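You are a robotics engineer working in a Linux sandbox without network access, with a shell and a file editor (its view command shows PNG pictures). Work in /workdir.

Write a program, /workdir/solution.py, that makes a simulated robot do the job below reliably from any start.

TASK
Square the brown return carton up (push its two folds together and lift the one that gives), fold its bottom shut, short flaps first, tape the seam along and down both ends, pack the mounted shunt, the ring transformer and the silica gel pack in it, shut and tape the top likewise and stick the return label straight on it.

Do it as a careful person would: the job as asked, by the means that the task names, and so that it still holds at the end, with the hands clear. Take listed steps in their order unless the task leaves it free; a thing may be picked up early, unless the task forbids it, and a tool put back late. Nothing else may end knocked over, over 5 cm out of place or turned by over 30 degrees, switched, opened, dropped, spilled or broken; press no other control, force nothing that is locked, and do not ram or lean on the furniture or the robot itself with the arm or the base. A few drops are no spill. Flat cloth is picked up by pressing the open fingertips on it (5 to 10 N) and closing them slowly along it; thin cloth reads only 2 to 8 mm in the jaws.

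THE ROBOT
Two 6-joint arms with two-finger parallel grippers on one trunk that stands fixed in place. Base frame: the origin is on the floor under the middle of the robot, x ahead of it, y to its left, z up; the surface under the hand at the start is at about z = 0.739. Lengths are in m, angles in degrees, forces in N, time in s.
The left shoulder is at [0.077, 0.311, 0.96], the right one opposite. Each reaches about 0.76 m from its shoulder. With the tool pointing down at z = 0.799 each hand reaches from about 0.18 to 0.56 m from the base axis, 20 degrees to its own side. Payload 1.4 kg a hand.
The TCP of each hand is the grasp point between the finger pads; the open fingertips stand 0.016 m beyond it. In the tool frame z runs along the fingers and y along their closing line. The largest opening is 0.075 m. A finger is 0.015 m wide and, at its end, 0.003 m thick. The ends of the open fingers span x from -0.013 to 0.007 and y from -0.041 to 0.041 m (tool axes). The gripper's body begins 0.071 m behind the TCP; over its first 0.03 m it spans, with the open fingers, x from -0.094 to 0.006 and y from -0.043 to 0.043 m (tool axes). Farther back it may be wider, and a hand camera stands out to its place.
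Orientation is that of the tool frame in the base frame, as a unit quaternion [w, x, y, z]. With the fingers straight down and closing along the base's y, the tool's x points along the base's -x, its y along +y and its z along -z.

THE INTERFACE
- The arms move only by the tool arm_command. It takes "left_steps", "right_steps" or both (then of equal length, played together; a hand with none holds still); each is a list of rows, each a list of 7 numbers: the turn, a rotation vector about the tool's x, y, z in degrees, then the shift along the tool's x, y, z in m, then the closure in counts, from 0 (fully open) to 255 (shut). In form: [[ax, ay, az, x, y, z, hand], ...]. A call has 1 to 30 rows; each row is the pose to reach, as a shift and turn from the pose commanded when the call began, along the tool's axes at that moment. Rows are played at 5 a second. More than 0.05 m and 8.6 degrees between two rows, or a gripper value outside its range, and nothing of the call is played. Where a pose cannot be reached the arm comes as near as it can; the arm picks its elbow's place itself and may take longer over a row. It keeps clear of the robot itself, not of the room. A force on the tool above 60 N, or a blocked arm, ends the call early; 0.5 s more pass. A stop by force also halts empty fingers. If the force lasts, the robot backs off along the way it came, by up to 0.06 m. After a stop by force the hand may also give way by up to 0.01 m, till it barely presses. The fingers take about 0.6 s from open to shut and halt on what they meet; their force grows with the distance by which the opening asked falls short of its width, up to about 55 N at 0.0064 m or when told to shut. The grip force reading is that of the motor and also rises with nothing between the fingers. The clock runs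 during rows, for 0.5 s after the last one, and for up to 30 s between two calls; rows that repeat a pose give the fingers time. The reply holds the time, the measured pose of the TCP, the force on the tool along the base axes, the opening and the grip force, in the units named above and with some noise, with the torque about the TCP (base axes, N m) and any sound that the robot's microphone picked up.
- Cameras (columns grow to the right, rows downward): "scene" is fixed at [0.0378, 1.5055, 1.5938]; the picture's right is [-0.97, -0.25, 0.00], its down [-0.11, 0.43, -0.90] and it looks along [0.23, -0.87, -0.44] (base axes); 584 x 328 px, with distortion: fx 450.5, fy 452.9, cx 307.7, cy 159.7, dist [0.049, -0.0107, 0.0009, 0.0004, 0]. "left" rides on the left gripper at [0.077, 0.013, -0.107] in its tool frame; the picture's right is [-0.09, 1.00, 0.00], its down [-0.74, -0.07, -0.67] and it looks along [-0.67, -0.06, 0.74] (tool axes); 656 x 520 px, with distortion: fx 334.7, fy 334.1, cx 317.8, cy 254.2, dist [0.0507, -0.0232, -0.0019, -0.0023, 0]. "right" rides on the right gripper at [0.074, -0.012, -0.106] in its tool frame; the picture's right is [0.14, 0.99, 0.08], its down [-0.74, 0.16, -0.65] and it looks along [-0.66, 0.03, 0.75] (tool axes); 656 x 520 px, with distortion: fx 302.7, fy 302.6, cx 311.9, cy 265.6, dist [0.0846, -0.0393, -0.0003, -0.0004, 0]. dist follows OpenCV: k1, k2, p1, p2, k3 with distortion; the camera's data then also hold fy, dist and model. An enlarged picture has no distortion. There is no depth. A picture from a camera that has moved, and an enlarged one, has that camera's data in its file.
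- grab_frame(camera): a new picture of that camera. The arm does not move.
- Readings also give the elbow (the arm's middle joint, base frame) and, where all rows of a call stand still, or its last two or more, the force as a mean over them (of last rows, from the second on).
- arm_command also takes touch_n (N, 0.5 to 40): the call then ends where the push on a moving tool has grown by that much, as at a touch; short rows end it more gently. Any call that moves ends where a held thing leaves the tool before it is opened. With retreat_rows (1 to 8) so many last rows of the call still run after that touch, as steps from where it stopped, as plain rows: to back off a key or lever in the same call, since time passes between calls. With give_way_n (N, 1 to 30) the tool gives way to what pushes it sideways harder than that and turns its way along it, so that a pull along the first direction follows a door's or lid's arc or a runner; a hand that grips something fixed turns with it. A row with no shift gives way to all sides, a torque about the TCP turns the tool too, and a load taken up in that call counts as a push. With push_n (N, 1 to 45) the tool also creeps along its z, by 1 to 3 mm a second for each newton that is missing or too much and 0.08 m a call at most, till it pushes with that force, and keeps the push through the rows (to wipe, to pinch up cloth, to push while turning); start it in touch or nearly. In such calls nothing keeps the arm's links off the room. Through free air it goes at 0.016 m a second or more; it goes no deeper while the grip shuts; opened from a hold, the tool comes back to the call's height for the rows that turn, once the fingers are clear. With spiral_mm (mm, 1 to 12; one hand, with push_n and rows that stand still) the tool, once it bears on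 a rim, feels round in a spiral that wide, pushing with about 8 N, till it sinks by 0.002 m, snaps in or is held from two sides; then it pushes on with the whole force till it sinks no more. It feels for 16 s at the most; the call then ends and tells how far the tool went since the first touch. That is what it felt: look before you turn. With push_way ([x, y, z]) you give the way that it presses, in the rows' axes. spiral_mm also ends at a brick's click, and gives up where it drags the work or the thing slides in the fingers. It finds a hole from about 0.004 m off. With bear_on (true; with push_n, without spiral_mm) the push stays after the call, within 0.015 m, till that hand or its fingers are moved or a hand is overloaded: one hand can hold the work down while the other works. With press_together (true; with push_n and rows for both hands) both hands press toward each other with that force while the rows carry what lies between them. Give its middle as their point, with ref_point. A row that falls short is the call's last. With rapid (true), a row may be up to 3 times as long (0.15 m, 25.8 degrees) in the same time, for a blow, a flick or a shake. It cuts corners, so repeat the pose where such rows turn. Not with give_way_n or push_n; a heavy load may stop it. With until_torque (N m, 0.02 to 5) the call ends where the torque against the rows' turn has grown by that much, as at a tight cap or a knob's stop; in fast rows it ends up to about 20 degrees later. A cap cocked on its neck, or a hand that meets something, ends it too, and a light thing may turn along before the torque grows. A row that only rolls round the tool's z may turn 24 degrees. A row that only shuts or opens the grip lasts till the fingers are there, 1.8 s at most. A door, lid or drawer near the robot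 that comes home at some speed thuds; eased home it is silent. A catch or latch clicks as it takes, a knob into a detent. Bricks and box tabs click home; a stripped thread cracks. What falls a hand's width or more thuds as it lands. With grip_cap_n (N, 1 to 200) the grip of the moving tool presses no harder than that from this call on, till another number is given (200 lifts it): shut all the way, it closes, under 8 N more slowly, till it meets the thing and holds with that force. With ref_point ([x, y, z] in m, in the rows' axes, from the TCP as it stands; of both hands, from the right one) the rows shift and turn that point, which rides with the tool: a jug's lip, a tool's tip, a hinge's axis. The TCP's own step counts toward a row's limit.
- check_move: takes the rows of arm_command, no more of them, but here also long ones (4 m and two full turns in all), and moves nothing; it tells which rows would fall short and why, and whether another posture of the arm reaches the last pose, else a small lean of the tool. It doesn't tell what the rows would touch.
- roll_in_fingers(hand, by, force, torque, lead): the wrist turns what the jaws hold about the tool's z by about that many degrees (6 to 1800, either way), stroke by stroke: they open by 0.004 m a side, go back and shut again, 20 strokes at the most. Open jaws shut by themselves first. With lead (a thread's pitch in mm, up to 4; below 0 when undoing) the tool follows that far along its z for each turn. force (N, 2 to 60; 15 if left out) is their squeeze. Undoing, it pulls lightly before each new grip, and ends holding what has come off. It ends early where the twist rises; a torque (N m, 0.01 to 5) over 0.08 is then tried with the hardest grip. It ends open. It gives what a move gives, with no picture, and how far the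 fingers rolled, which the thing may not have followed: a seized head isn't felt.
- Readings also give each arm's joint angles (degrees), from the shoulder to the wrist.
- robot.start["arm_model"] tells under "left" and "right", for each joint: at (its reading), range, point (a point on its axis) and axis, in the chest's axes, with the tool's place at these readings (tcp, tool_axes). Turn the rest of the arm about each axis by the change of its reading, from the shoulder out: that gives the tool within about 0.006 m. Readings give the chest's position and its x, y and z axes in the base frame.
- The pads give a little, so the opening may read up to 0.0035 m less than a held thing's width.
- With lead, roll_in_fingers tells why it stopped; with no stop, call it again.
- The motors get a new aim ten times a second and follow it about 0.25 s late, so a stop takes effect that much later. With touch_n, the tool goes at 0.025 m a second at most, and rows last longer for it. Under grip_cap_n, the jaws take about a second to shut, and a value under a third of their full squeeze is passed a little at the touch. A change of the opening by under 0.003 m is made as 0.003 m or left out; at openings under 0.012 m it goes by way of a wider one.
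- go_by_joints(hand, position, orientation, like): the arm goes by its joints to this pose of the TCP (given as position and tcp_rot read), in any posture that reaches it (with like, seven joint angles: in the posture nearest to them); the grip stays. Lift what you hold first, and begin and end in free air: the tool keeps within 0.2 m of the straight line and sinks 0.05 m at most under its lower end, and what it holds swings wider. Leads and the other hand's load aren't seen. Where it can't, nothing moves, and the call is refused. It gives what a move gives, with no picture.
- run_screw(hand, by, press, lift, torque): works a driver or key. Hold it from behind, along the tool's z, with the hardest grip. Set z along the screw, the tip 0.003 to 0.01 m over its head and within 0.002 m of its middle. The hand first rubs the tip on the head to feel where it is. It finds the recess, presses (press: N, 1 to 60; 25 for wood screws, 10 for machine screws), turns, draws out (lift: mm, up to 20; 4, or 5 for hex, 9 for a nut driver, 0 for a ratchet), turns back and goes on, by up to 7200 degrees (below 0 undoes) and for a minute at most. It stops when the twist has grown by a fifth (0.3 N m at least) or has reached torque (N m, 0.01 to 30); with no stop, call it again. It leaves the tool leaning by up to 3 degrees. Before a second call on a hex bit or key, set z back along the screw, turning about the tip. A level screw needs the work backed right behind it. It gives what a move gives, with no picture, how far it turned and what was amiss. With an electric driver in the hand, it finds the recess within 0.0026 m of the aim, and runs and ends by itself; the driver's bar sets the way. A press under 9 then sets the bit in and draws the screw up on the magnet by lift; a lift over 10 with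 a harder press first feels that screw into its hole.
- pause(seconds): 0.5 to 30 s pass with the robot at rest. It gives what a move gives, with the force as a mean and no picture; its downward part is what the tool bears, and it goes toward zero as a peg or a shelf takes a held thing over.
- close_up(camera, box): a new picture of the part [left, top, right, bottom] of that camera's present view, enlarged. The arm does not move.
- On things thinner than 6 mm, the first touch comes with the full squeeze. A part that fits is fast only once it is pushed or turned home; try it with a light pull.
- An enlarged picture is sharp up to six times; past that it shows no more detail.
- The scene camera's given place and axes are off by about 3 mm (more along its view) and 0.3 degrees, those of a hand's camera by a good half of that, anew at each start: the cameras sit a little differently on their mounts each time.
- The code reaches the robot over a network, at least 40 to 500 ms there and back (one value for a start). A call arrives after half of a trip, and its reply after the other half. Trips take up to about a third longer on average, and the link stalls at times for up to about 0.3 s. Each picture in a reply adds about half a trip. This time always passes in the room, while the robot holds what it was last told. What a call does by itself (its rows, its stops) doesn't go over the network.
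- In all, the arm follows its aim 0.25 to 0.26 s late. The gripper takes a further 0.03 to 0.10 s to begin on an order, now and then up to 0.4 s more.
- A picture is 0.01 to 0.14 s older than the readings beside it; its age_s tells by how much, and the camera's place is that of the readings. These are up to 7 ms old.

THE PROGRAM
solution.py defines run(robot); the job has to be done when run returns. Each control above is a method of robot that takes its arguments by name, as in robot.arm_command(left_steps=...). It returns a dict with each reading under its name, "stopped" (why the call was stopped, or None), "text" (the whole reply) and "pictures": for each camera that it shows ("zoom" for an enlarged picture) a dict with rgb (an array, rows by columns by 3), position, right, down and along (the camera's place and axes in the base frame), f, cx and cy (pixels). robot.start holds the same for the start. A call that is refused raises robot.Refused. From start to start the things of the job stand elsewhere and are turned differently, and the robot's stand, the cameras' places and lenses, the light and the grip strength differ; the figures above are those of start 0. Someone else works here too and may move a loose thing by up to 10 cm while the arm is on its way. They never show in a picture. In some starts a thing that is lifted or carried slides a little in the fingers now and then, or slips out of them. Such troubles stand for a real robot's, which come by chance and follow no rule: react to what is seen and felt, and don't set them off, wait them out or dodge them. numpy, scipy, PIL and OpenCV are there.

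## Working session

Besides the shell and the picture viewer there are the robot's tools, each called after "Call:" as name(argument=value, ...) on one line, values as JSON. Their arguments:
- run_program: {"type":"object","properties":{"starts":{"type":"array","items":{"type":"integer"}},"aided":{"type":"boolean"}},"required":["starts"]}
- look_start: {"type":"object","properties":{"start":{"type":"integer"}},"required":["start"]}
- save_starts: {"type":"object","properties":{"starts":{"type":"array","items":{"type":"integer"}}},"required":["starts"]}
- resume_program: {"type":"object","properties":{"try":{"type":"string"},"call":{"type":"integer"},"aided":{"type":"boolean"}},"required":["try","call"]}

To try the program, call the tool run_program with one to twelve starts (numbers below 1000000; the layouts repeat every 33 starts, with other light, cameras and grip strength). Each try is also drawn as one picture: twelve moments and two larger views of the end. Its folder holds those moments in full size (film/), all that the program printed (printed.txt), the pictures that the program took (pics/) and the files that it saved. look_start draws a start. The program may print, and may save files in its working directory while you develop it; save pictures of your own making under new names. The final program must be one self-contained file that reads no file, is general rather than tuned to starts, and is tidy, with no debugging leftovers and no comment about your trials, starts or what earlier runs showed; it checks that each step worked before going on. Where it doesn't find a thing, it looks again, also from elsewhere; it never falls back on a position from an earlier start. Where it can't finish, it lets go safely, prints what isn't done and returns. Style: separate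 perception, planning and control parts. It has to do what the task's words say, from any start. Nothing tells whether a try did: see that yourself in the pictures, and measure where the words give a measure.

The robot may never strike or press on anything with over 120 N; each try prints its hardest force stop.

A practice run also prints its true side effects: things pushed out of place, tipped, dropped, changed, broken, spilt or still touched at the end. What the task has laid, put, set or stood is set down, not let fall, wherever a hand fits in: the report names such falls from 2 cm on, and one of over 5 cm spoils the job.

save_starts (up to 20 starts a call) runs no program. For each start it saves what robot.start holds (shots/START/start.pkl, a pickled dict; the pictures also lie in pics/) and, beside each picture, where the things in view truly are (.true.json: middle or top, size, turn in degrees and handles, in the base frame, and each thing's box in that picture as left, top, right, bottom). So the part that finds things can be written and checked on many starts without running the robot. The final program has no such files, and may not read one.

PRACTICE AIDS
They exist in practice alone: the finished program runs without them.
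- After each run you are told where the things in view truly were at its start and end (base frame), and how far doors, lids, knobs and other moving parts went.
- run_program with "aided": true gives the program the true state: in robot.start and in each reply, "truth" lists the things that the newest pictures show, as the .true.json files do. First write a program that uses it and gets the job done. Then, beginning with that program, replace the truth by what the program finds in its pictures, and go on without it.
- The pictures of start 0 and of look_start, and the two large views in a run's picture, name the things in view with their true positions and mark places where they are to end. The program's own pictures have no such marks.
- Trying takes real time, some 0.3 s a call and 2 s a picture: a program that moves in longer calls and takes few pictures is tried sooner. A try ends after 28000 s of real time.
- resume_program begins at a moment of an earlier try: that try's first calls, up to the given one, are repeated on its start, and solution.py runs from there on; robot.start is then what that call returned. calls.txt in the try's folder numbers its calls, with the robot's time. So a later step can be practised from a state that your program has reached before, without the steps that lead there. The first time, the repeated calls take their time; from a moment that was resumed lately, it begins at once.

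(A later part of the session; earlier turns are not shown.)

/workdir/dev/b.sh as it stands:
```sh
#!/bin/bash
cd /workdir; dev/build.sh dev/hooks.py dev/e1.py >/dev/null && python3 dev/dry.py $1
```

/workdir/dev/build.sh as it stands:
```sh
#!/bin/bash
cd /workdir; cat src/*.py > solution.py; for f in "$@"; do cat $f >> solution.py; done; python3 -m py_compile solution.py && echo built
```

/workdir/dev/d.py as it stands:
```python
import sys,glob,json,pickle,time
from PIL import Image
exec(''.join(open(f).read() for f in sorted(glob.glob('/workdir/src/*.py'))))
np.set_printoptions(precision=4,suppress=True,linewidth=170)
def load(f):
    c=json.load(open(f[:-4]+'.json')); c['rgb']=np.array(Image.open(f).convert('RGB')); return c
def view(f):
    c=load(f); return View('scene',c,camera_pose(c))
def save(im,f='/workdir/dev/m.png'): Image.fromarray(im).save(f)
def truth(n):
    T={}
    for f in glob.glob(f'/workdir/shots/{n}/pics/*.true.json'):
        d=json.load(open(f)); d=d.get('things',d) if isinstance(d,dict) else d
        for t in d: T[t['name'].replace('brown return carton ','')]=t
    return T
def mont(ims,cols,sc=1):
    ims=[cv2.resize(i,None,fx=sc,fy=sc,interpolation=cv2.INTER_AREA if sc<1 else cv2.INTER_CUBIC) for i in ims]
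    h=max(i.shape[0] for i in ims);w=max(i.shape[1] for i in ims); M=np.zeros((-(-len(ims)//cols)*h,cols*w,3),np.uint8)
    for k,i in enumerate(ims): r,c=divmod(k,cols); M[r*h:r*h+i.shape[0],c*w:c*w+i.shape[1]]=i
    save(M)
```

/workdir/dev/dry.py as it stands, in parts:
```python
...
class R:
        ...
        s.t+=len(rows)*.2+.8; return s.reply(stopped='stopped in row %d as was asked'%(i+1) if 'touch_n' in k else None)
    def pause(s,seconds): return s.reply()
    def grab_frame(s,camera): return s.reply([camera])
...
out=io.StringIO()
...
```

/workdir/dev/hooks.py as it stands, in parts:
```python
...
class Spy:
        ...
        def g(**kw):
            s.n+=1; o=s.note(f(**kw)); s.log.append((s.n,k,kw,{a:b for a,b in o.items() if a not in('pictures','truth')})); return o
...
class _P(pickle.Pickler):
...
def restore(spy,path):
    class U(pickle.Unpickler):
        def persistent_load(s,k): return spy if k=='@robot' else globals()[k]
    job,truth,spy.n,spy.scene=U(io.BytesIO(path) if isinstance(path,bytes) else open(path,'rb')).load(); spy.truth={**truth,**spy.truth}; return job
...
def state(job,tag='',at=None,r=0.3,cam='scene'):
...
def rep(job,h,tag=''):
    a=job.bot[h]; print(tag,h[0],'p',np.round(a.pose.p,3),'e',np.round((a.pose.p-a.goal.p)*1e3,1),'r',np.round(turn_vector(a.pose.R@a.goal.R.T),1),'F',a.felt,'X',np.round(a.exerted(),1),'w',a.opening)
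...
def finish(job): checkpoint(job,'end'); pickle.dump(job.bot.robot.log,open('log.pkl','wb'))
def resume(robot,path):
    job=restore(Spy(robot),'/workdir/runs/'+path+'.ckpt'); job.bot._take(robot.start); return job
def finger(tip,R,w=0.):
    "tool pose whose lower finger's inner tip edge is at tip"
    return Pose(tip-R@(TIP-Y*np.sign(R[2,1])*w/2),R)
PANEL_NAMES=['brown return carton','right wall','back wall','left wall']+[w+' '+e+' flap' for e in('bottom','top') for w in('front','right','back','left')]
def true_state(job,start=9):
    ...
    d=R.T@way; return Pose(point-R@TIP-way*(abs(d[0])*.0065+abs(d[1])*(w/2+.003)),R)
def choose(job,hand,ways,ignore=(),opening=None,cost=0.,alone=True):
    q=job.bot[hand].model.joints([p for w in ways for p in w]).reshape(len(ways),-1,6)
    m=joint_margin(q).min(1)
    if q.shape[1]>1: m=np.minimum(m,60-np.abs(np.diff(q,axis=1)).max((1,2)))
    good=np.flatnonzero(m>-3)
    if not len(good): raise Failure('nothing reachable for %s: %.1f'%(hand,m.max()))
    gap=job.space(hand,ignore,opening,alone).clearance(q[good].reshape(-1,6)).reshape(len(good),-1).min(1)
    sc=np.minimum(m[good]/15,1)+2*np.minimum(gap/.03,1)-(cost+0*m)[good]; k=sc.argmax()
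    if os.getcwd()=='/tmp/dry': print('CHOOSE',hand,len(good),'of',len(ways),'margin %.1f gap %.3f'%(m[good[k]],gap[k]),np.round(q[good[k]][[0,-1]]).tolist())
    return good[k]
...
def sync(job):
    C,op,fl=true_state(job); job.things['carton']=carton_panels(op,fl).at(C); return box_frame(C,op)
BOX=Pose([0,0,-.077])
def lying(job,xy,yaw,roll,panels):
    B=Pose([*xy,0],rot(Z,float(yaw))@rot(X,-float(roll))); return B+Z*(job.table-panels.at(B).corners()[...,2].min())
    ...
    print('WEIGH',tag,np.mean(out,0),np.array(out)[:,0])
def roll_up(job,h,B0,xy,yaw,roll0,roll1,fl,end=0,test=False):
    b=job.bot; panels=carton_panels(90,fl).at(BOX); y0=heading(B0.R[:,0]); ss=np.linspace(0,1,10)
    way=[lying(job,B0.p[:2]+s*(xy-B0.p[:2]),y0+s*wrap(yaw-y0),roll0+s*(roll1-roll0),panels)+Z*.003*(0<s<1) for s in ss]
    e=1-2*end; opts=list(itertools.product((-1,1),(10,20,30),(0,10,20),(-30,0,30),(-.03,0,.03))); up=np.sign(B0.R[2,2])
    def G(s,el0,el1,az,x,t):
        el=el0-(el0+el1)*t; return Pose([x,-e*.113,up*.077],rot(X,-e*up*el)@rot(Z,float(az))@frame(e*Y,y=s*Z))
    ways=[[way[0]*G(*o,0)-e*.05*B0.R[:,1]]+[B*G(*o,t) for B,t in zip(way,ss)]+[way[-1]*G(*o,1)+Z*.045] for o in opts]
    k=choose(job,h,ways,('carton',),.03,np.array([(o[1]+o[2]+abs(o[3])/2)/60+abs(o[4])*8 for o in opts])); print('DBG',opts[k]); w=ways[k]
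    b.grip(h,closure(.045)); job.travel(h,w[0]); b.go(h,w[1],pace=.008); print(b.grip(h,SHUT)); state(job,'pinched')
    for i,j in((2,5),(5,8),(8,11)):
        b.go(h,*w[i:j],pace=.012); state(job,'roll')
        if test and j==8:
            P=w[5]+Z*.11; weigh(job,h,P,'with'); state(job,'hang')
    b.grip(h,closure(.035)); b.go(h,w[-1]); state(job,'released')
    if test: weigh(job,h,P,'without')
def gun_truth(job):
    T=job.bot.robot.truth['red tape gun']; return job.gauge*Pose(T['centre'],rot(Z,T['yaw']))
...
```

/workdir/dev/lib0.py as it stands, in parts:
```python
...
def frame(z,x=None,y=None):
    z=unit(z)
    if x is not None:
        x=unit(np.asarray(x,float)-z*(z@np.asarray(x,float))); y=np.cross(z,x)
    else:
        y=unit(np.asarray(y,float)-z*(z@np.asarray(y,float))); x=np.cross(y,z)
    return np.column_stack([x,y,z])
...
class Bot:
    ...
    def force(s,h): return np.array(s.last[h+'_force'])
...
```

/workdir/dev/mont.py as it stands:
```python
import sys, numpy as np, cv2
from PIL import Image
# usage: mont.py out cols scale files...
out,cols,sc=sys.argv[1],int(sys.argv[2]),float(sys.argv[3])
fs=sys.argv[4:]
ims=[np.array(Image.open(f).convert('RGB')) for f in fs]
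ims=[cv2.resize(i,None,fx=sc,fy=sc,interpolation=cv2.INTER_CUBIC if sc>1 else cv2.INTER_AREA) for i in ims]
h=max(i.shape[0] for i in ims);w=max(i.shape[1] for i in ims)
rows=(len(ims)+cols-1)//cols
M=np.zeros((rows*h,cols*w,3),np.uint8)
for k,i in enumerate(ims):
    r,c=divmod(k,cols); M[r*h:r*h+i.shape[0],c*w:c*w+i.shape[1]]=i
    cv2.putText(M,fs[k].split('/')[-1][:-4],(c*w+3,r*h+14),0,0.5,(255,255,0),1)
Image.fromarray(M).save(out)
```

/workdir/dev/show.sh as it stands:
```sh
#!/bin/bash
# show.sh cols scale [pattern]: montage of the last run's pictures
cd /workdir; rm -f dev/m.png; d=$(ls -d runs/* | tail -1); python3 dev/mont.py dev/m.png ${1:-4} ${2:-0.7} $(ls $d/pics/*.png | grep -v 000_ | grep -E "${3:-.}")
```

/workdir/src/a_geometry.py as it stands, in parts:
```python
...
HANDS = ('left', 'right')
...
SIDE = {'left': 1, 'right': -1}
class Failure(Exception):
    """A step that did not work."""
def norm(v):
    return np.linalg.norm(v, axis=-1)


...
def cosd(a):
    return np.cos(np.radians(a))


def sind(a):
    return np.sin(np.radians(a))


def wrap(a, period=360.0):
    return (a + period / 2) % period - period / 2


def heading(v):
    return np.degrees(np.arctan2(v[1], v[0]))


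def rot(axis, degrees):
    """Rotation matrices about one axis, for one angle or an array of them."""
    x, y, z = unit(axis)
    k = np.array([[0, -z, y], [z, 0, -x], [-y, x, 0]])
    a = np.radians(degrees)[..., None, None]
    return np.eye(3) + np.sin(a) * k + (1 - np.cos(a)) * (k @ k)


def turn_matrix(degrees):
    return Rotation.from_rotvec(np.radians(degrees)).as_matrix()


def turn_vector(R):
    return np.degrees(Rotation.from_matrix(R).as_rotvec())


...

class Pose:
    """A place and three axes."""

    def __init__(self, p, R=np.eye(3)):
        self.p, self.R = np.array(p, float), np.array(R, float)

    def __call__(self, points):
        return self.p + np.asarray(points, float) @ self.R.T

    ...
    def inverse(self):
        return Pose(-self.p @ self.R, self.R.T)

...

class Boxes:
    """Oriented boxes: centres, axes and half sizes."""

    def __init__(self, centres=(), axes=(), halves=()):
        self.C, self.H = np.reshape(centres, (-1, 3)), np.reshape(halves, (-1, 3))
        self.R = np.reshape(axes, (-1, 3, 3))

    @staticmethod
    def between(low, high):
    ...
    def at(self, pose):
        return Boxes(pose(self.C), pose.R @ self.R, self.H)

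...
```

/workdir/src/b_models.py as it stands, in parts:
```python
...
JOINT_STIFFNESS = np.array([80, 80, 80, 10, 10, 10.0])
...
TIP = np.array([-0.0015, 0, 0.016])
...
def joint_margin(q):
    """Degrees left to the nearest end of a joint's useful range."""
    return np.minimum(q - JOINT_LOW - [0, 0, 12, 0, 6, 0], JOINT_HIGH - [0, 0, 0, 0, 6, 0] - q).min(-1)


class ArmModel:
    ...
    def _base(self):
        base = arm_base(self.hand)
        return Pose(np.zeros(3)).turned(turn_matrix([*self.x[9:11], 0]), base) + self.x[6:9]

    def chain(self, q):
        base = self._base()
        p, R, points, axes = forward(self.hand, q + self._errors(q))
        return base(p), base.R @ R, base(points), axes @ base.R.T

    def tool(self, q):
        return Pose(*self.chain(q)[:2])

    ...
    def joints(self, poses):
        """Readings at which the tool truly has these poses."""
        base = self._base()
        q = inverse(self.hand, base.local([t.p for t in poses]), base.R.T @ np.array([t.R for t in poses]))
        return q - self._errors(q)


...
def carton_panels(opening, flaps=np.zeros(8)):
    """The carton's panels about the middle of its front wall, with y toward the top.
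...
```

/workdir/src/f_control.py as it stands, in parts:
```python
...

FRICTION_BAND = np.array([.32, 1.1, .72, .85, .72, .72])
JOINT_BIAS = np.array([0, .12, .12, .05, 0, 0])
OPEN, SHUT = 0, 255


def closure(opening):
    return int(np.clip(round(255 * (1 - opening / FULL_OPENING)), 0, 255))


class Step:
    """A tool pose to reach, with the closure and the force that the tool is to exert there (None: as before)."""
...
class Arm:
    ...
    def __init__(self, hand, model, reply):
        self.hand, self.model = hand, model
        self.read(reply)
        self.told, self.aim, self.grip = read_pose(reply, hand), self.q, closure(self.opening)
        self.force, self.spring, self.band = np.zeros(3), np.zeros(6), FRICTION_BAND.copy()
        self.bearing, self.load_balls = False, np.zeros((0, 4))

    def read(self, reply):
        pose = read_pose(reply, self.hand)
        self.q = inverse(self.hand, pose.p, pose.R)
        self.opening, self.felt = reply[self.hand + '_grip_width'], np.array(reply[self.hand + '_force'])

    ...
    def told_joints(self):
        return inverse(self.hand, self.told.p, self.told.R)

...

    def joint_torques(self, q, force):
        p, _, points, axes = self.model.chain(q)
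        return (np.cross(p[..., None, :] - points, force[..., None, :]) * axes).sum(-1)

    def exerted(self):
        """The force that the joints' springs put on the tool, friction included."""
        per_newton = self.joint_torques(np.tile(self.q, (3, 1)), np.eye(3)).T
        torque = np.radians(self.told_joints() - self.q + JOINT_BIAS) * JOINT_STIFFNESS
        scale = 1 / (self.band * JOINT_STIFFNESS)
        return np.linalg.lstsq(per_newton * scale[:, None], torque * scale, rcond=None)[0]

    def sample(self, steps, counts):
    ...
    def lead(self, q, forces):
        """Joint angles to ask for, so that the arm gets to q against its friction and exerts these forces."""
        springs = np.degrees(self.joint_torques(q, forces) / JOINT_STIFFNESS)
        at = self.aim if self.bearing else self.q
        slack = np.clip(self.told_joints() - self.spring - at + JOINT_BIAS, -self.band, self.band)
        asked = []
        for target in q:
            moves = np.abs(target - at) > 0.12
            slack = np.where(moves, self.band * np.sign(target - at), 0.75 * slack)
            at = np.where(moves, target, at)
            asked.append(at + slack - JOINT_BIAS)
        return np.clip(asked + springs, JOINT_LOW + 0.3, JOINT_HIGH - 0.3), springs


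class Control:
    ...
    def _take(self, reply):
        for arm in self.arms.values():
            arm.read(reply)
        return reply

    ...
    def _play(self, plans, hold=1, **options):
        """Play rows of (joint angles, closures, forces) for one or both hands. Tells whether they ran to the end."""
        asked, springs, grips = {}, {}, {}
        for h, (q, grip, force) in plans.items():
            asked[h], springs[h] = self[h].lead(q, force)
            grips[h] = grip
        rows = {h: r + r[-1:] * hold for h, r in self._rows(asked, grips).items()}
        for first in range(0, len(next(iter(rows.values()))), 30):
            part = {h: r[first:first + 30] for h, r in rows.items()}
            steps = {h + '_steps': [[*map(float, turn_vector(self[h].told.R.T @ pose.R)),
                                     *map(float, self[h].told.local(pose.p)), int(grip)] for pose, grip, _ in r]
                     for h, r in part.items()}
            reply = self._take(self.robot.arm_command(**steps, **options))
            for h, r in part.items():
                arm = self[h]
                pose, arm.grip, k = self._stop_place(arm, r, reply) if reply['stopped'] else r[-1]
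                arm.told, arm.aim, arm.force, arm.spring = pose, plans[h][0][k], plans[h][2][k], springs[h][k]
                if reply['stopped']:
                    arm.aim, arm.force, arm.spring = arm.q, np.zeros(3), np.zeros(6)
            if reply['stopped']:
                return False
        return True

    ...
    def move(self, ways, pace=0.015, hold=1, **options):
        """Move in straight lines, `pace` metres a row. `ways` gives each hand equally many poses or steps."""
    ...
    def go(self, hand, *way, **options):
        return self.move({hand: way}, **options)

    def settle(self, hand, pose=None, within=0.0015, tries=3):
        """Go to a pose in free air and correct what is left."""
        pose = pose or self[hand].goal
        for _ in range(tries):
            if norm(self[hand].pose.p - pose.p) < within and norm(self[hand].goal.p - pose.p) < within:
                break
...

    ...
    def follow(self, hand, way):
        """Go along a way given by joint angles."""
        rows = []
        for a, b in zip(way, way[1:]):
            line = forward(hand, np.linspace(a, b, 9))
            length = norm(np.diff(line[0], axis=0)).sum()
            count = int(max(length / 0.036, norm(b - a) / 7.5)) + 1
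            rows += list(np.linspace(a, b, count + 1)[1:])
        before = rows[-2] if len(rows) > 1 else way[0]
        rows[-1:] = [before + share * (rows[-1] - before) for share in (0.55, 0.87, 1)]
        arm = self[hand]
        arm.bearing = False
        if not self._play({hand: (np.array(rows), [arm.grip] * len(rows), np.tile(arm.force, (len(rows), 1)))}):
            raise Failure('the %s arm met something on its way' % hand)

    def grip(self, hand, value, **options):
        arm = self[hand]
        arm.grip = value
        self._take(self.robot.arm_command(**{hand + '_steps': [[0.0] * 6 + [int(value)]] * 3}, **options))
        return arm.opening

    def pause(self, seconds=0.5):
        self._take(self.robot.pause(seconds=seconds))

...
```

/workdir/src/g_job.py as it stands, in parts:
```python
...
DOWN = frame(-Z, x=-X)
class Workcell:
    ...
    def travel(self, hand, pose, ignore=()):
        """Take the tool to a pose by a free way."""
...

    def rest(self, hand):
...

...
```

```bash
cd /workdir
python3 - <<'E'
import re
s=open('src/f_control.py').read()
s=s.replace("""        self.bearing, self.load_balls = False, np.zeros((0, 4))
""","""        self.bearing, self.adrift = False, True
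        self.carry()

    def carry(self, balls=np.zeros((0, 4)), weight=0.0, middle=np.zeros(3), point=np.zeros(3)):
        \"\"\"Note what the hand holds: its shape, weight and middle, and the point that it works with (tool frame).\"\"\"
        self.load_balls, self.weight, self.middle, self.point = balls, weight, middle, point
""")
s=s.replace("""    def joint_torques(self, q, force):
        p, _, points, axes = self.model.chain(q)
        return (np.cross(p[..., None, :] - points, force[..., None, :]) * axes).sum(-1)
""","""    def twist(self, q, force, point):
        \"\"\"How far the joints' springs are wound up by a force at a point of the tool.\"\"\"
        p, R, points, axes = self.model.chain(q)
        torque = (np.cross((p + R @ point)[..., None, :] - points, force[..., None, :]) * axes).sum(-1)
        return np.degrees(torque / JOINT_STIFFNESS)
""")
s=s.replace("""        per_newton = self.joint_torques(np.tile(self.q, (3, 1)), np.eye(3)).T
        torque = np.radians(self.told_joints() - self.q + JOINT_BIAS) * JOINT_STIFFNESS
        scale = 1 / (self.band * JOINT_STIFFNESS)
        return np.linalg.lstsq(per_newton * scale[:, None], torque * scale, rcond=None)[0]
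""","""        per_newton = self.twist(np.tile(self.q, (3, 1)), np.eye(3), self.point).T
        wound = self.told_joints() - self.q + JOINT_BIAS - self.twist(self.q, self.weight * Z, self.middle)
        return np.linalg.lstsq(per_newton / self.band[:, None], wound / self.band, rcond=None)[0]
""")
s=s.replace("springs = np.degrees(self.joint_torques(q, forces) / JOINT_STIFFNESS)","springs = self.twist(q, forces, self.point) + self.twist(q, self.weight * Z, self.middle)")
s=s.replace("""            raise Failure('the %s arm met something on its way' % hand)
""","""            raise Failure('the %s arm met something on its way' % hand)

    def anchor(self, hand):
        \"\"\"Make the commanded pose exactly known again, in free air.\"\"\"
        arm = self[hand]
        x, y, z, w = (float(c) for c in Rotation.from_matrix(arm.told.R).as_quat())
        self._take(self.robot.go_by_joints(hand=hand, position=[float(c) for c in arm.told.p], orientation=[w, x, y, z]))
        arm.adrift = False
""")
open('src/f_control.py','w').write(s)
s=open('dev/hooks.py').read()
s=s.replace("job.bot._take(robot.start); return job","""job.bot._take(robot.start)
    for a in job.bot.arms.values():
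        if not hasattr(a,'weight'): a.carry(); a.adrift=True
    return job""")
s=s.replace("itertools.product((-1,1),(10,20,30),(0,10,20),(-30,0,30),(-.03,0,.03))","itertools.product((-1,1),(10,20,30,40),(0,4),(-40,-20,0,20,40),(-.03,0,.03))")
s=s.replace("    b.grip(h,closure(.035)); b.go(h,w[-1]); state(job,'released')","    b.settle(h); b.grip(h,closure(.03)); b.go(h,w[-1]); state(job,'released')").replace("G(*o,1)+Z*.045","G(*o,1.25)+Z*.045")
open('dev/hooks.py','w').write(s)
E
cat > dev/e1.py <<'E'
def bias(job,h,tag):
    b=job.bot; a=b[h]; q0=a.aim.copy(); out=[]
    for s in (1,-1):
        b._play({h:(np.array([q0+s*k for k in (2,4,4,3,2,1,.4,0)]),[a.grip]*8,np.zeros((8,3)))}); out.append(a.told_joints()-a.q)
    print('BIAS',tag,h,np.round(q0),np.round((out[0]+out[1])/2,2),np.round((out[1]-out[0])/2,2))
def run(robot):
    job=resume(robot,'025_start9/sq'); b=job.bot
    for h in HANDS:
        job.rest(h); bias(job,h,'before'); t=b.robot.time; b.anchor(h); print(b.robot.time-t); bias(job,h,'after')
        job.travel(h,Pose([.55,.35*SIDE[h],1.08],rot(Y,-60.)@DOWN)); bias(job,h,'far'); job.rest(h)
    state(job); B0=sync(job)
    roll_up(job,'right',B0,np.array([.44,.02]),-70,0,90,np.zeros(8)); sync(job)
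    finish(job)
E
dev/b.sh
```

```text
  File "solution.py", line 1106, in run
    job.rest(h); bias(job,h,'before'); t=b.robot.time; b.anchor(h); print(b.robot.time-t); bias(job,h,'after')
  File "solution.py", line 843, in anchor
    self._take(self.robot.go_by_joints(hand=hand, position=[float(c) for c in arm.told.p], orientation=[w, x, y, z]))
  File "solution.py", line 972, in __getattr__
    f=getattr(s.r,k)
AttributeError: 'R' object has no attribute 'go_by_joints'
```

```bash
cd /workdir && sed -i 's/    def pause(s,seconds): return s.reply()/&\n    def go_by_joints(s,**k): return s.reply()/' dev/dry.py && sed -i "s/b=job.bot$/b=job.bot; del job.things['beyond reach']/" dev/e1.py && dev/b.sh
```

```text
  File "solution.py", line 1109, in run
    roll_up(job,'right',B0,np.array([.44,.02]),-70,0,90,np.zeros(8)); sync(job)
  File "solution.py", line 1079, in roll_up
    k=choose(job,h,ways,('carton',),.03,np.array([(o[1]+o[2]+abs(o[3])/2)/60+abs(o[4])*8 for o in opts])); print('DBG',opts[k]); w=ways[k]
  File "solution.py", line 1037, in choose
    if not len(good): raise Failure('nothing reachable for %s: %.1f'%(hand,m.max()))
sol.Failure: nothing reachable for right: -29.4
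```

```bash
cd /workdir && cat > dev/t.py <<'E'
exec(open('/workdir/dev/d.py').read()); exec(open('/workdir/dev/hooks.py').read())
class R: start={}; Refused=Exception
job=restore(Spy(R()),'/workdir/runs/025_start9/sq.ckpt'); panels=carton_panels(90).at(BOX)
def mg(h,poses): return joint_margin(inverse(h,np.array([p.p for p in poses]),np.array([p.R for p in poses])))
# best margin over grasps with same (s,az,x) at both ends
for yaw in (-90,-60,-120):
  print('yaw',yaw)
  for x0 in (.45,.5,.55,.6):
    row=''
    for y0 in (.15,0,-.15):
      B0=lying(job,[x0,y0],yaw,0,panels); best=[]
      for h in HANDS:
        for s,az,x in itertools.product((-1,1),range(-90,91,15),(-.06,0,.06)):
            G=lambda el: Pose([x,-.113,.077],rot(Z,float(az))@rot(X,-float(el))@frame(Y,y=s*Z))
            m0=mg(h,[B0*G(el) for el in (10,20,30)]).max()
            m1=mg(h,[lying(job,[.40,0],yw,90,panels)*G(0)+Z*.02 for yw in (-130,-110,-90,-70,-50)])
            best.append((min(m0,m1.max()),h[0],s,az,x,int(-130+20*m1.argmax())))
      b=max(best); row+=' | %3d %s'%(b[0],b[1:])
    print(x0,row)
E
python3 dev/t.py
```

```text
yaw -90
0.45  |  42 ('r', -1, 45, -0.06, -130) |  37 ('l', 1, -45, 0.06, -50) |  42 ('l', 1, -45, 0.06, -50)
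0.5  |  38 ('r', -1, 45, -0.06, -130) |  33 ('l', 1, -45, 0.06, -50) |  38 ('l', 1, -45, 0.06, -50)
0.55  |  36 ('r', -1, 45, -0.06, -130) |  33 ('l', 1, -30, -0.06, -50) |  36 ('l', 1, -45, 0.06, -50)
0.6  |  34 ('r', -1, 30, 0.06, -130) |  31 ('l', 1, -30, -0.06, -50) |  34 ('l', 1, -30, -0.06, -50)
yaw -60
0.45  |  38 ('l', 1, -45, 0.06, -50) |  47 ('l', 1, -60, 0, -50) |  45 ('l', 1, -60, 0, -50)
0.5  |  43 ('l', 1, -45, 0.06, -50) |  43 ('l', 1, -60, 0.06, -50) |  49 ('l', 1, -60, -0.06, -50)
0.55  |  43 ('l', 1, -45, 0.06, -50) |  47 ('l', 1, -45, -0.06, -50) |  45 ('l', 1, -60, -0.06, -50)
0.6  |  40 ('l', 1, -45, 0.06, -50) |  48 ('l', 1, -45, 0, -50) |  42 ('l', 1, -60, -0.06, -50)
yaw -120
0.45  |  45 ('r', -1, 60, 0, -130) |  47 ('r', -1, 60, 0, -130) |  38 ('r', -1, 45, -0.06, -130)
0.5  |  49 ('r', -1, 60, 0.06, -130) |  43 ('r', -1, 60, -0.06, -130) |  43 ('r', -1, 45, -0.06, -130)
0.55  |  45 ('r', -1, 60, 0.06, -130) |  47 ('r', -1, 45, 0.06, -130) |  43 ('r', -1, 45, -0.06, -130)
0.6  |  42 ('r', -1, 60, 0.06, -130) |  48 ('r', -1, 45, 0, -130) |  40 ('r', -1, 45, -0.06, -130)
```

```bash
cd /workdir && python3 - <<'E'
s=open('src/a_geometry.py').read()
a=s.index('class Pose:'); b=s.index('class Boxes:')
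s=s[:a]+'''def grid(*values):
    """Every combination of the given values, as one array for each."""
    return [g.ravel().astype(float) for g in np.meshgrid(*values, indexing='ij')]


def vectors(x, y, z):
    return np.stack(np.broadcast_arrays(x, y, z), -1).astype(float)


def apply(R, v):
    return (R @ np.asarray(v, float)[..., None])[..., 0]


class Pose:
    """A place and three axes, or an array of them."""

    def __init__(self, p=np.zeros(3), R=np.eye(3)):
        shape = np.broadcast_shapes(np.shape(p)[:-1], np.shape(R)[:-2])
        self.p, self.R = np.broadcast_to(p, shape + (3,)).astype(float), np.broadcast_to(R, shape + (3, 3)).astype(float)

    @staticmethod
    def row(poses):
        """These poses one after another, along a new last index."""
        return Pose(np.stack(np.broadcast_arrays(*[t.p for t in poses]), -2),
                    np.stack(np.broadcast_arrays(*[t.R for t in poses]), -3))

    def __getitem__(self, index):
        return Pose(self.p[index], self.R[index])

    def __len__(self):
        return len(self.p)

    def __call__(self, points):
        return self.p + (np.asarray(points, float) @ self.R.T if self.R.ndim == 2 else apply(self.R, points))

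    def __mul__(self, other):
        return Pose(self(other.p), self.R @ other.R)

    def __add__(self, shift):
        return Pose(self.p + shift, self.R)

    def __sub__(self, shift):
        return Pose(self.p - shift, self.R)

    def local(self, points):
        return (np.asarray(points, float) - self.p) @ self.R

    def inverse(self):
        back = np.swapaxes(self.R, -1, -2)
        return Pose(-apply(back, self.p), back)

    def turned(self, R, about):
        return Pose(about + apply(R, self.p - about), R @ self.R)

    def towards(self, other, share):
        return Pose(self.p + np.multiply.outer(share, other.p - self.p),
                    self.R @ turn_matrix(np.multiply.outer(share, turn_vector(self.R.T @ other.R))))

    def angle_to(self, other):
        return norm(turn_vector(self.R.T @ other.R))


'''+s[b:]
open('src/a_geometry.py','w').write(s)
s=open('src/b_models.py').read()
s=s.replace("""        base = self._base()
        q = inverse(self.hand, base.local([t.p for t in poses]), base.R.T @ np.array([t.R for t in poses]))
""","""        read = self._base().inverse() * (poses if isinstance(poses, Pose) else Pose.row(poses))
        q = inverse(self.hand, read.p, read.R)
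""").replace("Pose(np.zeros(3))","Pose()")
open('src/b_models.py','w').write(s)
s=open('dev/hooks.py').read()
a=s.index('def choose('); b=s.index('    m=joint_margin(q).min(1)')
s=s[:a]+'''def choose(job,hand,ways,ignore=(),opening=None,cost=0.,alone=True):
    q=job.bot[hand].model.joints(ways if isinstance(ways,Pose) else [p for w in ways for p in w]).reshape(len(ways),-1,6)
'''+s[b:]
s=s.replace("good=np.flatnonzero(m>-3)","good=np.flatnonzero(m>-3); good=good[np.argsort((cost-np.minimum(m/15,1))[good])[:400]]")
a=s.index('def roll_up('); b=s.index('def gun_truth')
s=s[:a]+'''def roll_up(job,h,B0,xy,yaw,roll0,roll1,fl,end=0):
    b=job.bot; panels=carton_panels(90,fl).at(BOX); y0=heading(B0.R[:,0]); ss=np.linspace(0,1,10)
    way=[lying(job,B0.p[:2]+s*(xy-B0.p[:2]),y0+s*wrap(yaw-y0),roll0+s*(roll1-roll0),panels)+Z*.02*(0<s<1) for s in ss]
    e=1-2*end; up=np.sign(B0.R[2,2]); sg,el,az,x=grid((0,180),(0,10,20),range(-60,61,15),(-.03,0,.03))
    G=lambda t: Pose(vectors(x,-e*.113,up*.077),rot(Z,az)@rot(X,-e*up*el*max(0,1-3*t))@frame(e*Y,y=Z)@rot(Z,sg))
    ways=Pose.row([way[0]*G(0)-e*.05*B0.R[:,1]]+[B*G(t) for B,t in zip(way,ss)]+[way[-1]*G(1)+Z*.05])
    k=choose(job,h,ways,('carton',),.03,(el+abs(az)/4)/60+abs(x)*8); print('DBG',sg[k],el[k],az[k],x[k]); w=ways[k]
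    b.grip(h,closure(.045)); job.travel(h,w[0]); b.go(h,w[1],pace=.008); print(b.grip(h,SHUT)); state(job,'pinched')
    b[h].carry(weight=1.3,middle=G(1)[k].inverse().p)
    b.go(h,w[1]+Z*.02,*w[2:10],pace=.012); state(job,'roll'); b.go(h,w[10],pace=.006); b[h].carry(); b.go(h,w[10]); state(job,'down'); rep(job,h)
    b.grip(h,closure(.03)); b.go(h,w[-1]); state(job,'released')
'''+s[b:]
open('dev/hooks.py','w').write(s)
E
sed -i "s/roll_up(job,'right',B0,np.array(\[.44,.02\]),-70/roll_up(job,'left',B0,np.array([.44,.02]),-50/" dev/e1.py; dev/b.sh
```

```text
CHOOSE left 9 of 162 margin 7.3 gap 0.031 [[59.0, 6.0, 164.0, -55.0, 127.0, -75.0], [26.0, 42.0, 35.0, 76.0, 80.0, -21.0]]
DBG 0.0 20.0 -30.0 0.0
DRY OK t=84
```

Call:
resume_program(try="runs/025_start9", call=88, aided=true)

```text
start 9: the program ran to its end; ended at 313 s after 36 calls; force stops 0; side effects: none; picture: runs/033_start9/film.png
truly, at the start (base frame, m): brown return carton middle [0.489, 0.125, 0.747], turned -80.0 degrees; mounted shunt middle [0.491, 0.417, 0.76], turned -88.0 degrees; brown return carton inside top [0.441, 0.117, 0.824], turned -80.0 degrees; ring transformer middle [0.707, 0.185, 0.764], turned -98.0 degrees; silica gel pack middle [0.705, 0.329, 0.761], turned 49.0 degrees; return label middle [0.583, -0.429, 0.821], turned -127.0 degrees; brown return carton back bottom flap middle [0.423, -0.038, 0.757], turned to 0.0 degrees (shut 90.0, open 0.0); brown return carton left bottom flap middle [0.395, 0.145, 0.754], turned to 0.0 degrees (shut 90.0, open 0.0); brown return carton front bottom flap middle [0.397, 0.109, 0.747], turned to 0.0 degrees (shut 90.0, open 0.0); brown return carton back wall middle [0.515, -0.022, 0.757], turned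 to 178.0 degrees (shut 90.0, open 0.0); brown return carton left wall middle [0.483, 0.16, 0.754], turned to 2.0 degrees (shut 90.0, open 0.0); brown return carton left top flap middle [0.572, 0.175, 0.754], turned to 0.0 degrees (shut 90.0, open 0.0); brown return carton back top flap middle [0.608, -0.006, 0.757], turned to 0.0 degrees (shut 90.0, open 0.0); brown return carton front top flap middle [0.582, 0.142, 0.747], turned to 0.0 degrees (shut 90.0, open 0.0); red tape gun middle [0.594, -0.266, 0.775], turned -14.0 degrees
truly, at the end (base frame, m): brown return carton middle [0.38, -0.018, 0.877], turned -49.0 degrees; mounted shunt middle [0.491, 0.417, 0.76], turned -88.0 degrees; ring transformer middle [0.707, 0.185, 0.764], turned -98.0 degrees; silica gel pack middle [0.705, 0.329, 0.761], turned 49.0 degrees; return label middle [0.583, -0.429, 0.821], turned -127.0 degrees; brown return carton back bottom flap middle [0.505, 0.072, 0.971], turned to 0.1 degrees (shut 90.0, open 0.0); brown return carton right bottom flap middle [0.515, -0.058, 0.967], turned to 0.0 degrees (shut 90.0, open 0.0); brown return carton back wall middle [0.505, 0.072, 0.877], turned to 94.9 degrees (shut 90.0, open 0.0); brown return carton front bottom flap middle [0.38, -0.018, 0.971], turned to 0.0 degrees (shut 90.0, open 0.0); brown return carton left bottom flap middle [0.37, 0.112, 0.967], turned to 0.4 degrees (shut 90.0, open 0.0); brown return carton right wall middle [0.516, -0.058, 0.877], turned to 85.1 degrees (shut 90.0, open 0.0); brown return carton left wall middle [0.37, 0.112, 0.877], turned to 85.1 degrees (shut 90.0, open 0.0); brown return carton back top flap middle [0.505, 0.072, 0.783], turned to 0.0 degrees (shut 90.0, open 0.0); brown return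 carton right top flap middle [0.515, -0.058, 0.787], turned to -0.0 degrees (shut 90.0, open 0.0); brown return carton front top flap middle [0.381, -0.017, 0.783], turned to 1.4 degrees (shut 90.0, open 0.0); brown return carton left top flap middle [0.37, 0.112, 0.787], turned to 0.0 degrees (shut 90.0, open 0.0)
truly, parts that move: brown return carton back bottom flap turns from 90 (shut) to 0 (open) degrees: 0 at the start, -7.2 to 0.1 on the way, 0.1 at the end; brown return carton left bottom flap turns from 90 (shut) to 0 (open) degrees: 0 at the start, 0 to 0.4 on the way, 0.4 at the end; brown return carton front bottom flap turns from 90 (shut) to 0 (open) degrees: 0 at the start, 0 to 0 on the way, 0 at the end; brown return carton back wall turns from 90 (shut) to 0 (open) degrees: 178 at the start, 92.5 to 178 on the way, 94.9 at the end; brown return carton left wall turns from 90 (shut) to 0 (open) degrees: 2 at the start, 2 to 87.5 on the way, 85.1 at the end; brown return carton left top flap turns from 90 (shut) to 0 (open) degrees: 0 at the start, 0 to 0 on the way, 0 at the end; brown return carton back top flap turns from 90 (shut) to 0 (open) degrees: 0 at the start, 0 to 0 on the way, 0 at the end; brown return carton front top flap turns from 90 (shut) to 0 (open) degrees: 0 at the start, 0 to 2.6 on the way, 1.4 at the end
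BIAS before left [-29.   1.  99.  81.  93.  -9.] [ 0.36  0.57  0.44 -1.14 -0.1   0.2 ] [0.33 0.81 0.72 0.54 0.7  0.59]
1.0
BIAS after left [-29.   1.  99.  81.  93.  -9.] [-0.11 -0.03 -0.04 -0.09 -0.04 -0.04] [0.29 0.91 0.67 0.65 0.57 0.32]
BIAS far left [-7.  8. 92. 21. 86. -4.] [-0.09 -0.2  -0.13  0.05 -0.14  0.04] [0.3  1.2  0.6  1.2  0.66 0.45]
BIAS before right [-29.   1.  99.  79.  87. -10.] [-0.42 -0.88  0.46  0.36 -0.63  0.38] [0.51 0.92 0.75 0.58 0.7  0.74]
1.0
BIAS after right [-29.   1.  99.  79.  87. -10.] [-0.02 -0.03 -0.15  0.01  0.06 -0.05] [0.34 0.8  0.87 0.47 0.66 0.81]
BIAS far right [-8.  8. 92. 19. 81. -5.] [ 0.12 -0.14 -0.34  0.1   0.15  0.19] [0.41 1.2  0.9  1.07 0.76 0.67]
STATE  [0.491, 0.144, 0.747] -77.0 0 Bb=0.0 Fb=-0.0 Lb=0.4 Bt=0.0 Lt=0.0 Bw=92.5 Lw=87.5
DBG 0.0 20.0 -45.0 0.03
0.0026
STATE pinched [0.49, 0.155, 0.768] -80.0 10 Bb=-7.2 Fb=0.0 Lb=0.4 Rb=0.0 Bt=0.0 Ft=2.6 Rt=-0.0 Bw=94.4 Lw=85.6 Rw=85.6
STATE roll [0.382, -0.002, 0.892] -52.0 79 Bb=-1.3 Fb=0.0 Lb=0.4 Rb=0.0 Bt=0.0 Ft=1.3 Rt=-0.0 Bw=94.1 Lw=85.9 Rw=85.9
STATE down [0.378, -0.017, 0.878] -49.0 90 Bb=0.1 Fb=0.0 Lb=0.4 Rb=0.0 Bt=0.0 Ft=1.4 Rt=-0.0 Bw=94.7 Lw=85.3 Rw=85.3
 l p [0.52  0.047 0.994] e [1.6 0.3 4.9] r [-0.3 -0.9  0. ] F [ 0.1 -0.8  2.8] X [ 1.4 -1.3 -2.6] w 0.0026
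STATE released [0.38, -0.018, 0.877] -49.0 90 Bb=0.1 Fb=0.0 Lb=0.4 Rb=0.0 Bt=0.0 Ft=1.4 Rt=-0.0 Bw=94.9 Lw=85.1 Rw=85.1
CHECKPOINT end call 124 t 312.5
```

```bash
cd /workdir
python3 - <<'E'
s=open('src/f_control.py').read()
s=s.replace("""FRICTION_BAND = np.array([.32, 1.1, .72, .85, .72, .72])
JOINT_BIAS = np.array([0, .12, .12, .05, 0, 0])
OPEN, SHUT = 0, 255

""","""JOINT_BIAS = np.array([0, .1, .14, 0, 0, 0])
OPEN, SHUT = 0, 255


def friction_band(q):
    \"\"\"Degrees by which each joint trails its command; friction grows with the weight that a joint bears.\"\"\"
    reach = 0.26 * (sind(q[1]) + cosd(q[1] + q[2] - 104)) + 0.1 * sind(q[1] + q[2] + q[3])
    return np.array([.34, .55 + 1.4 * abs(reach), .74, .5 + .7 * abs(sind(q[1] + q[2] + q[3])), .68, .6])

""")
s=s.replace("self.force, self.spring, self.band = np.zeros(3), np.zeros(6), FRICTION_BAND.copy()","self.force, self.spring = np.zeros(3), np.zeros(6)")
s=s.replace("        return np.linalg.lstsq(per_newton / self.band[:, None], wound / self.band, rcond=None)[0]","        band = friction_band(self.q)\n        return np.linalg.lstsq(per_newton / band[:, None], wound / band, rcond=None)[0]")
s=s.replace("-self.band, self.band)","-friction_band(at), friction_band(at))").replace("self.band * np.sign","friction_band(target) * np.sign")
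s=s.replace("arm.aim, arm.force, arm.spring = arm.q, np.zeros(3), np.zeros(6)","arm.aim, arm.force, arm.spring, arm.adrift = arm.q, np.zeros(3), np.zeros(6), True")
s=s.replace("""            raise Failure('the %s arm met something on its way' % hand)
""","""            raise Failure('the %s arm met something on its way' % hand)
        if arm.adrift:
            self.anchor(hand)
""")
open('src/f_control.py','w').write(s)
open('dev/hooks.py','a').write('''def work_frame(job):
    B=sync(job); x=B.R[:,0]*-np.sign(B.R[1,0]); return Pose(B.p+Z*.0556,frame(Z,x=x))
def tips(points,R): return Pose(points,R)*Pose(-TIP+Z*.003)
def fold_pair(job,W,short,angles,rho=.05,F=2.):
    b=job.bot; plans={}; C,op,fl=true_state(job); P=carton_panels(op,fl).at(C)
    up=[k for k in range(4,12) if P.C[k,2]>W.p[2]-.05 and k%2==short]; job.things['rest']=P[[k for k in range(12) if k not in up]]
    for h in HANDS:
        out=W.R@(-X*SIDE[h] if short else Y*SIDE[h]); t=np.cross(Z,out); hinge=W.p+out*(.112 if short else .077)-Z*.004*short
        sp,lo,lt,off=grid(range(0,360,15),(5,15,25,35),(-30,-15,0,15,30),(-.03,0,.03) if h=='left' else (-plans['left'][2],))
        R=rot(t,lo)@rot(out,lt)@rot(Z,sp)@DOWN; A=np.array(angles,float); u=rot(t,-A)@Z; n=rot(t,-A)@out
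        pts=[hinge+rho*Z+.03*out]+list(hinge+rho*u+.006*n)
        ways=Pose.row([tips(p,R) for p in pts]); k=choose(job,h,ways,('carton',),0.,abs(lo-15)/60+abs(lt)/80+abs(off)*5+np.abs(R[:,:,0]@out),alone=h=='left')
        print('DBG',sp[k],lo[k],lt[k],off[k]); plans[h]=ways[k],n,off[k]
        if h=='left': q0=b[h].q; b[h].q=b[h].model.joints(ways[k][1+int(np.argmin(abs(A-90)))])
    b['left'].q=q0; del job.things['rest']
    for h in HANDS: b.grip(h,SHUT); job.travel(h,plans[h][0][0])
    return lambda ks,F=F,**kw: b.move({h:[Step(w[k+1],force=-n[k]*F*min(1,max(0,A[k])/40)) for k in ks] for h,(w,n,_) in plans.items()},pace=.008,**kw)
def both(job,tag): state(job,tag); rep(job,'left'); rep(job,'right')
''')
E
cat > dev/e1.py <<'E'
def run(robot):
    job=resume(robot,'033_start9/end'); b=job.bot
    state(job); W=work_frame(job); go=fold_pair(job,W,1,range(0,166,15))
    go([0,1,2]); state(job,30); go([3,4]); both(job,60); go([5,6]); state(job,90); go([7,8]); state(job,120); go([9,10]); both(job,150); go([11],F=4,hold=10); both(job,165)
    go([11,10,9,8,7,6,5,4],F=0); state(job,'back')
    b.move({h:[b[h].goal+Z*.04] for h in HANDS}); b.pause(3); state(job,'free')
    finish(job)
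E
dev/b.sh
```

```text
CHOOSE left 400 of 1440 margin 41.5 gap -0.011 [[26.0, -1.0, 107.0, 45.0, 107.0, 41.0], [31.0, 12.0, 115.0, 25.0, 109.0, 45.0]]
DBG 15.0 15.0 -30.0 0.0
CHOOSE right 89 of 480 margin 32.3 gap -0.003 [[22.0, 34.0, 60.0, 55.0, 81.0, -6.0], [29.0, 34.0, 82.0, 32.0, 84.0, -0.0]]
DBG 30.0 5.0 30.0 -0.0
DRY OK t=31
```

```bash
cd /workdir && sed -i 's/Pose.row(\[tips(p,R) for p in pts\])/Pose.row([tips(p+off[:,None]*t,R) for p in pts])/' dev/hooks.py && dev/b.sh
```

```text
CHOOSE left 400 of 1440 margin 17.7 gap -0.007 [[27.0, 11.0, 89.0, 68.0, 101.0, 41.0], [31.0, 22.0, 97.0, 49.0, 102.0, 46.0]]
DBG 15.0 5.0 -15.0 0.03
CHOOSE right 123 of 480 margin 37.4 gap 0.000 [[22.0, 26.0, 73.0, 51.0, 81.0, -6.0], [29.0, 28.0, 92.0, 29.0, 84.0, -0.0]]
DBG 30.0 5.0 30.0 -0.03
DRY OK t=31
```

Call:
resume_program(try="runs/033_start9", call=124, aided=true)

```text
start 9: the program ran to its end; ended at 354 s after 23 calls; force stops 0; side effects: none; picture: runs/034_start9/film.png
truly, at the start (base frame, m): brown return carton middle [0.489, 0.125, 0.747], turned -80.0 degrees; mounted shunt middle [0.491, 0.417, 0.76], turned -88.0 degrees; brown return carton inside top [0.441, 0.117, 0.824], turned -80.0 degrees; ring transformer middle [0.707, 0.185, 0.764], turned -98.0 degrees; silica gel pack middle [0.705, 0.329, 0.761], turned 49.0 degrees; return label middle [0.583, -0.429, 0.821], turned -127.0 degrees; brown return carton back bottom flap middle [0.423, -0.038, 0.757], turned to 0.0 degrees (shut 90.0, open 0.0); brown return carton left bottom flap middle [0.395, 0.145, 0.754], turned to 0.0 degrees (shut 90.0, open 0.0); brown return carton front bottom flap middle [0.397, 0.109, 0.747], turned to 0.0 degrees (shut 90.0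, open 0.0); brown return carton back wall middle [0.515, -0.022, 0.757], turned to 178.0 degrees (shut 90.0, open 0.0); brown return carton left wall middle [0.483, 0.16, 0.754], turned to 2.0 degrees (shut 90.0, open 0.0); brown return carton left top flap middle [0.572, 0.175, 0.754], turned to 0.0 degrees (shut 90.0, open 0.0); brown return carton back top flap middle [0.608, -0.006, 0.757], turned to 0.0 degrees (shut 90.0, open 0.0); brown return carton front top flap middle [0.582, 0.142, 0.747], turned to 0.0 degrees (shut 90.0, open 0.0); red tape gun middle [0.594, -0.266, 0.775], turned -14.0 degrees
truly, at the end (base frame, m): brown return carton middle [0.35, 0.023, 0.877], turned -53.0 degrees; mounted shunt middle [0.491, 0.417, 0.76], turned -88.0 degrees; brown return carton inside top [0.412, 0.069, 0.927], turned -53.0 degrees; ring transformer middle [0.707, 0.185, 0.764], turned -98.0 degrees; silica gel pack middle [0.705, 0.329, 0.761], turned 49.0 degrees; brown return carton right bottom flap middle [0.478, -0.018, 0.967], turned to 9.9 degrees (shut 90.0, open 0.0); brown return carton front bottom flap middle [0.35, 0.023, 0.971], turned to -1.2 degrees (shut 90.0, open 0.0); brown return carton left bottom flap middle [0.367, 0.127, 0.944], turned to 66.4 degrees (shut 90.0, open 0.0); brown return carton back bottom flap middle [0.478, 0.109, 0.971], turned to 0.1 degrees (shut 90.0, open 0.0); brown return carton right wall middle [0.481, -0.023, 0.877], turned to 86.7 degrees (shut 90.0, open 0.0); brown return carton left wall middle [0.347, 0.156, 0.877], turned to 86.7 degrees (shut 90.0, open 0.0); brown return carton back wall middle [0.478, 0.109, 0.877], turned to 93.3 degrees (shut 90.0, open 0.0); brown return carton right top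 flap middle [0.481, -0.024, 0.787], turned to -0.0 degrees (shut 90.0, open 0.0); brown return carton front top flap middle [0.35, 0.023, 0.783], turned to -0.1 degrees (shut 90.0, open 0.0); brown return carton left top flap middle [0.347, 0.156, 0.787], turned to 0.0 degrees (shut 90.0, open 0.0); brown return carton back top flap middle [0.476, 0.107, 0.783], turned to 3.6 degrees (shut 90.0, open 0.0)
truly, parts that move: brown return carton back bottom flap turns from 90 (shut) to 0 (open) degrees: 0 at the start, -7.2 to 0.1 on the way, 0.1 at the end; brown return carton left bottom flap turns from 90 (shut) to 0 (open) degrees: 0 at the start, 0 to 68.3 on the way, 66.4 at the end; brown return carton front bottom flap turns from 90 (shut) to 0 (open) degrees: 0 at the start, -9.6 to 0 on the way, -1.2 at the end; brown return carton back wall turns from 90 (shut) to 0 (open) degrees: 178 at the start, 92.5 to 178 on the way, 93.3 at the end; brown return carton left wall turns from 90 (shut) to 0 (open) degrees: 2 at the start, 2 to 87.5 on the way, 86.7 at the end; brown return carton left top flap turns from 90 (shut) to 0 (open) degrees: 0 at the start, 0 to 0 on the way, 0 at the end; brown return carton back top flap turns from 90 (shut) to 0 (open) degrees: 0 at the start, 0 to 3.6 on the way, 3.6 at the end; brown return carton front top flap turns from 90 (shut) to 0 (open) degrees: 0 at the start, -13.6 to 2.6 on the way, -0.1 at the end
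STATE  [0.38, -0.018, 0.877] -49.0 90 Bb=0.1 Fb=0.0 Lb=0.4 Rb=0.0 Bt=0.0 Ft=1.4 Rt=-0.0 Bw=94.9 Lw=85.1 Rw=85.1
DBG 45.0 5.0 -15.0 0.0
DBG 45.0 5.0 30.0 -0.0
STATE 30 [0.381, -0.018, 0.877] -49.0 90 Bb=0.1 Fb=0.0 Lb=12.5 Rb=11.2 Ft=1.4 Lt=0.0 Rt=-0.0 Bw=96.1 Lw=83.9 Rw=83.9
STATE 60 [0.382, -0.018, 0.877] -49.0 90 Bb=0.1 Fb=-0.9 Lb=32.0 Rb=16.0 Ft=0.4 Lt=0.0 Rt=-0.0 Bw=96.1 Lw=83.9 Rw=83.9
 l p [0.378 0.088 0.98 ] e [-14.8  15.5   9.3] r [ 2.3  2.4 -0.3] F [-6.   6.9  5.6] X [ 3.4 -4.4 -7.5] w 0.0
 r p [ 0.504 -0.063  0.982] e [ 20.  -22.   13.9] r [-2.5 -4.7 -2.6] F [ 7.  -3.5  4.5] X [-1.8  5.5 -5. ] w 0.0
STATE 90 [0.384, -0.016, 0.877] -49.0 90 Bb=0.1 Fb=-5.3 Lb=56.8 Rb=21.2 Ft=-1.5 Lt=0.0 Rt=-0.0 Bw=96.1 Lw=83.9 Rw=83.9
STATE 120 [0.387, -0.014, 0.877] -49.0 90 Bb=0.1 Fb=-7.3 Lb=63.4 Rb=23.3 Ft=-4.1 Lt=0.0 Rt=-0.0 Bw=96.1 Lw=83.9 Rw=83.9
STATE 150 [0.393, -0.009, 0.876] -49.0 90 Bb=0.1 Fb=-9.1 Lb=67.1 Rb=21.9 Ft=-9.8 Lt=0.0 Rt=-0.0 Bw=96.0 Lw=84.0 Rw=84.0
 l p [0.394 0.086 0.958] e [ 8.1  5.7 57.8] r [-2.  -6.   0.4] F [-3.7  3.1 23.2] X [  5.2  -4.6 -24.3] w 0.0
 r p [ 0.527 -0.055  0.952] e [37.5 -6.4 53.8] r [  1.7 -10.5  -3.5] F [-0.1 -0.6 14.1] X [  4.6   5.  -15.8] w 0.0
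STATE 165 [0.397, -0.005, 0.875] -49.0 90 Bb=0.1 Fb=-9.6 Lb=68.3 Rb=19.8 Ft=-13.6 Lt=0.0 Rt=-0.0 Bw=96.0 Lw=84.0 Rw=84.0
 l p [0.397 0.091 0.952] e [17.6  1.3 58.3] r [-2.9 -8.1  0.7] F [-3.2  2.3 21.2] X [  2.8  -2.8 -23.7] w 0.0
 r p [ 0.536 -0.055  0.953] e [38.3  2.3 61.1] r [  4.1 -11.2  -3.1] F [-3.3  0.6 15.1] X [  5.8   1.9 -15.3] w 0.0
STATE back [0.35, 0.023, 0.877] -53.0 90 Bb=0.1 Fb=-1.2 Lb=66.4 Rb=9.9 Ft=-0.1 Lt=0.0 Rt=-0.0 Bw=93.3 Lw=86.7 Rw=86.7
STATE free [0.35, 0.023, 0.877] -53.0 90 Bb=0.1 Fb=-1.2 Lb=66.4 Rb=9.9 Ft=-0.1 Lt=0.0 Rt=-0.0 Bw=93.3 Lw=86.7 Rw=86.7
CHECKPOINT end call 147 t 353.7
```

```bash
cd /workdir && dev/show.sh 3 0.65
```

```text
(no output)
```

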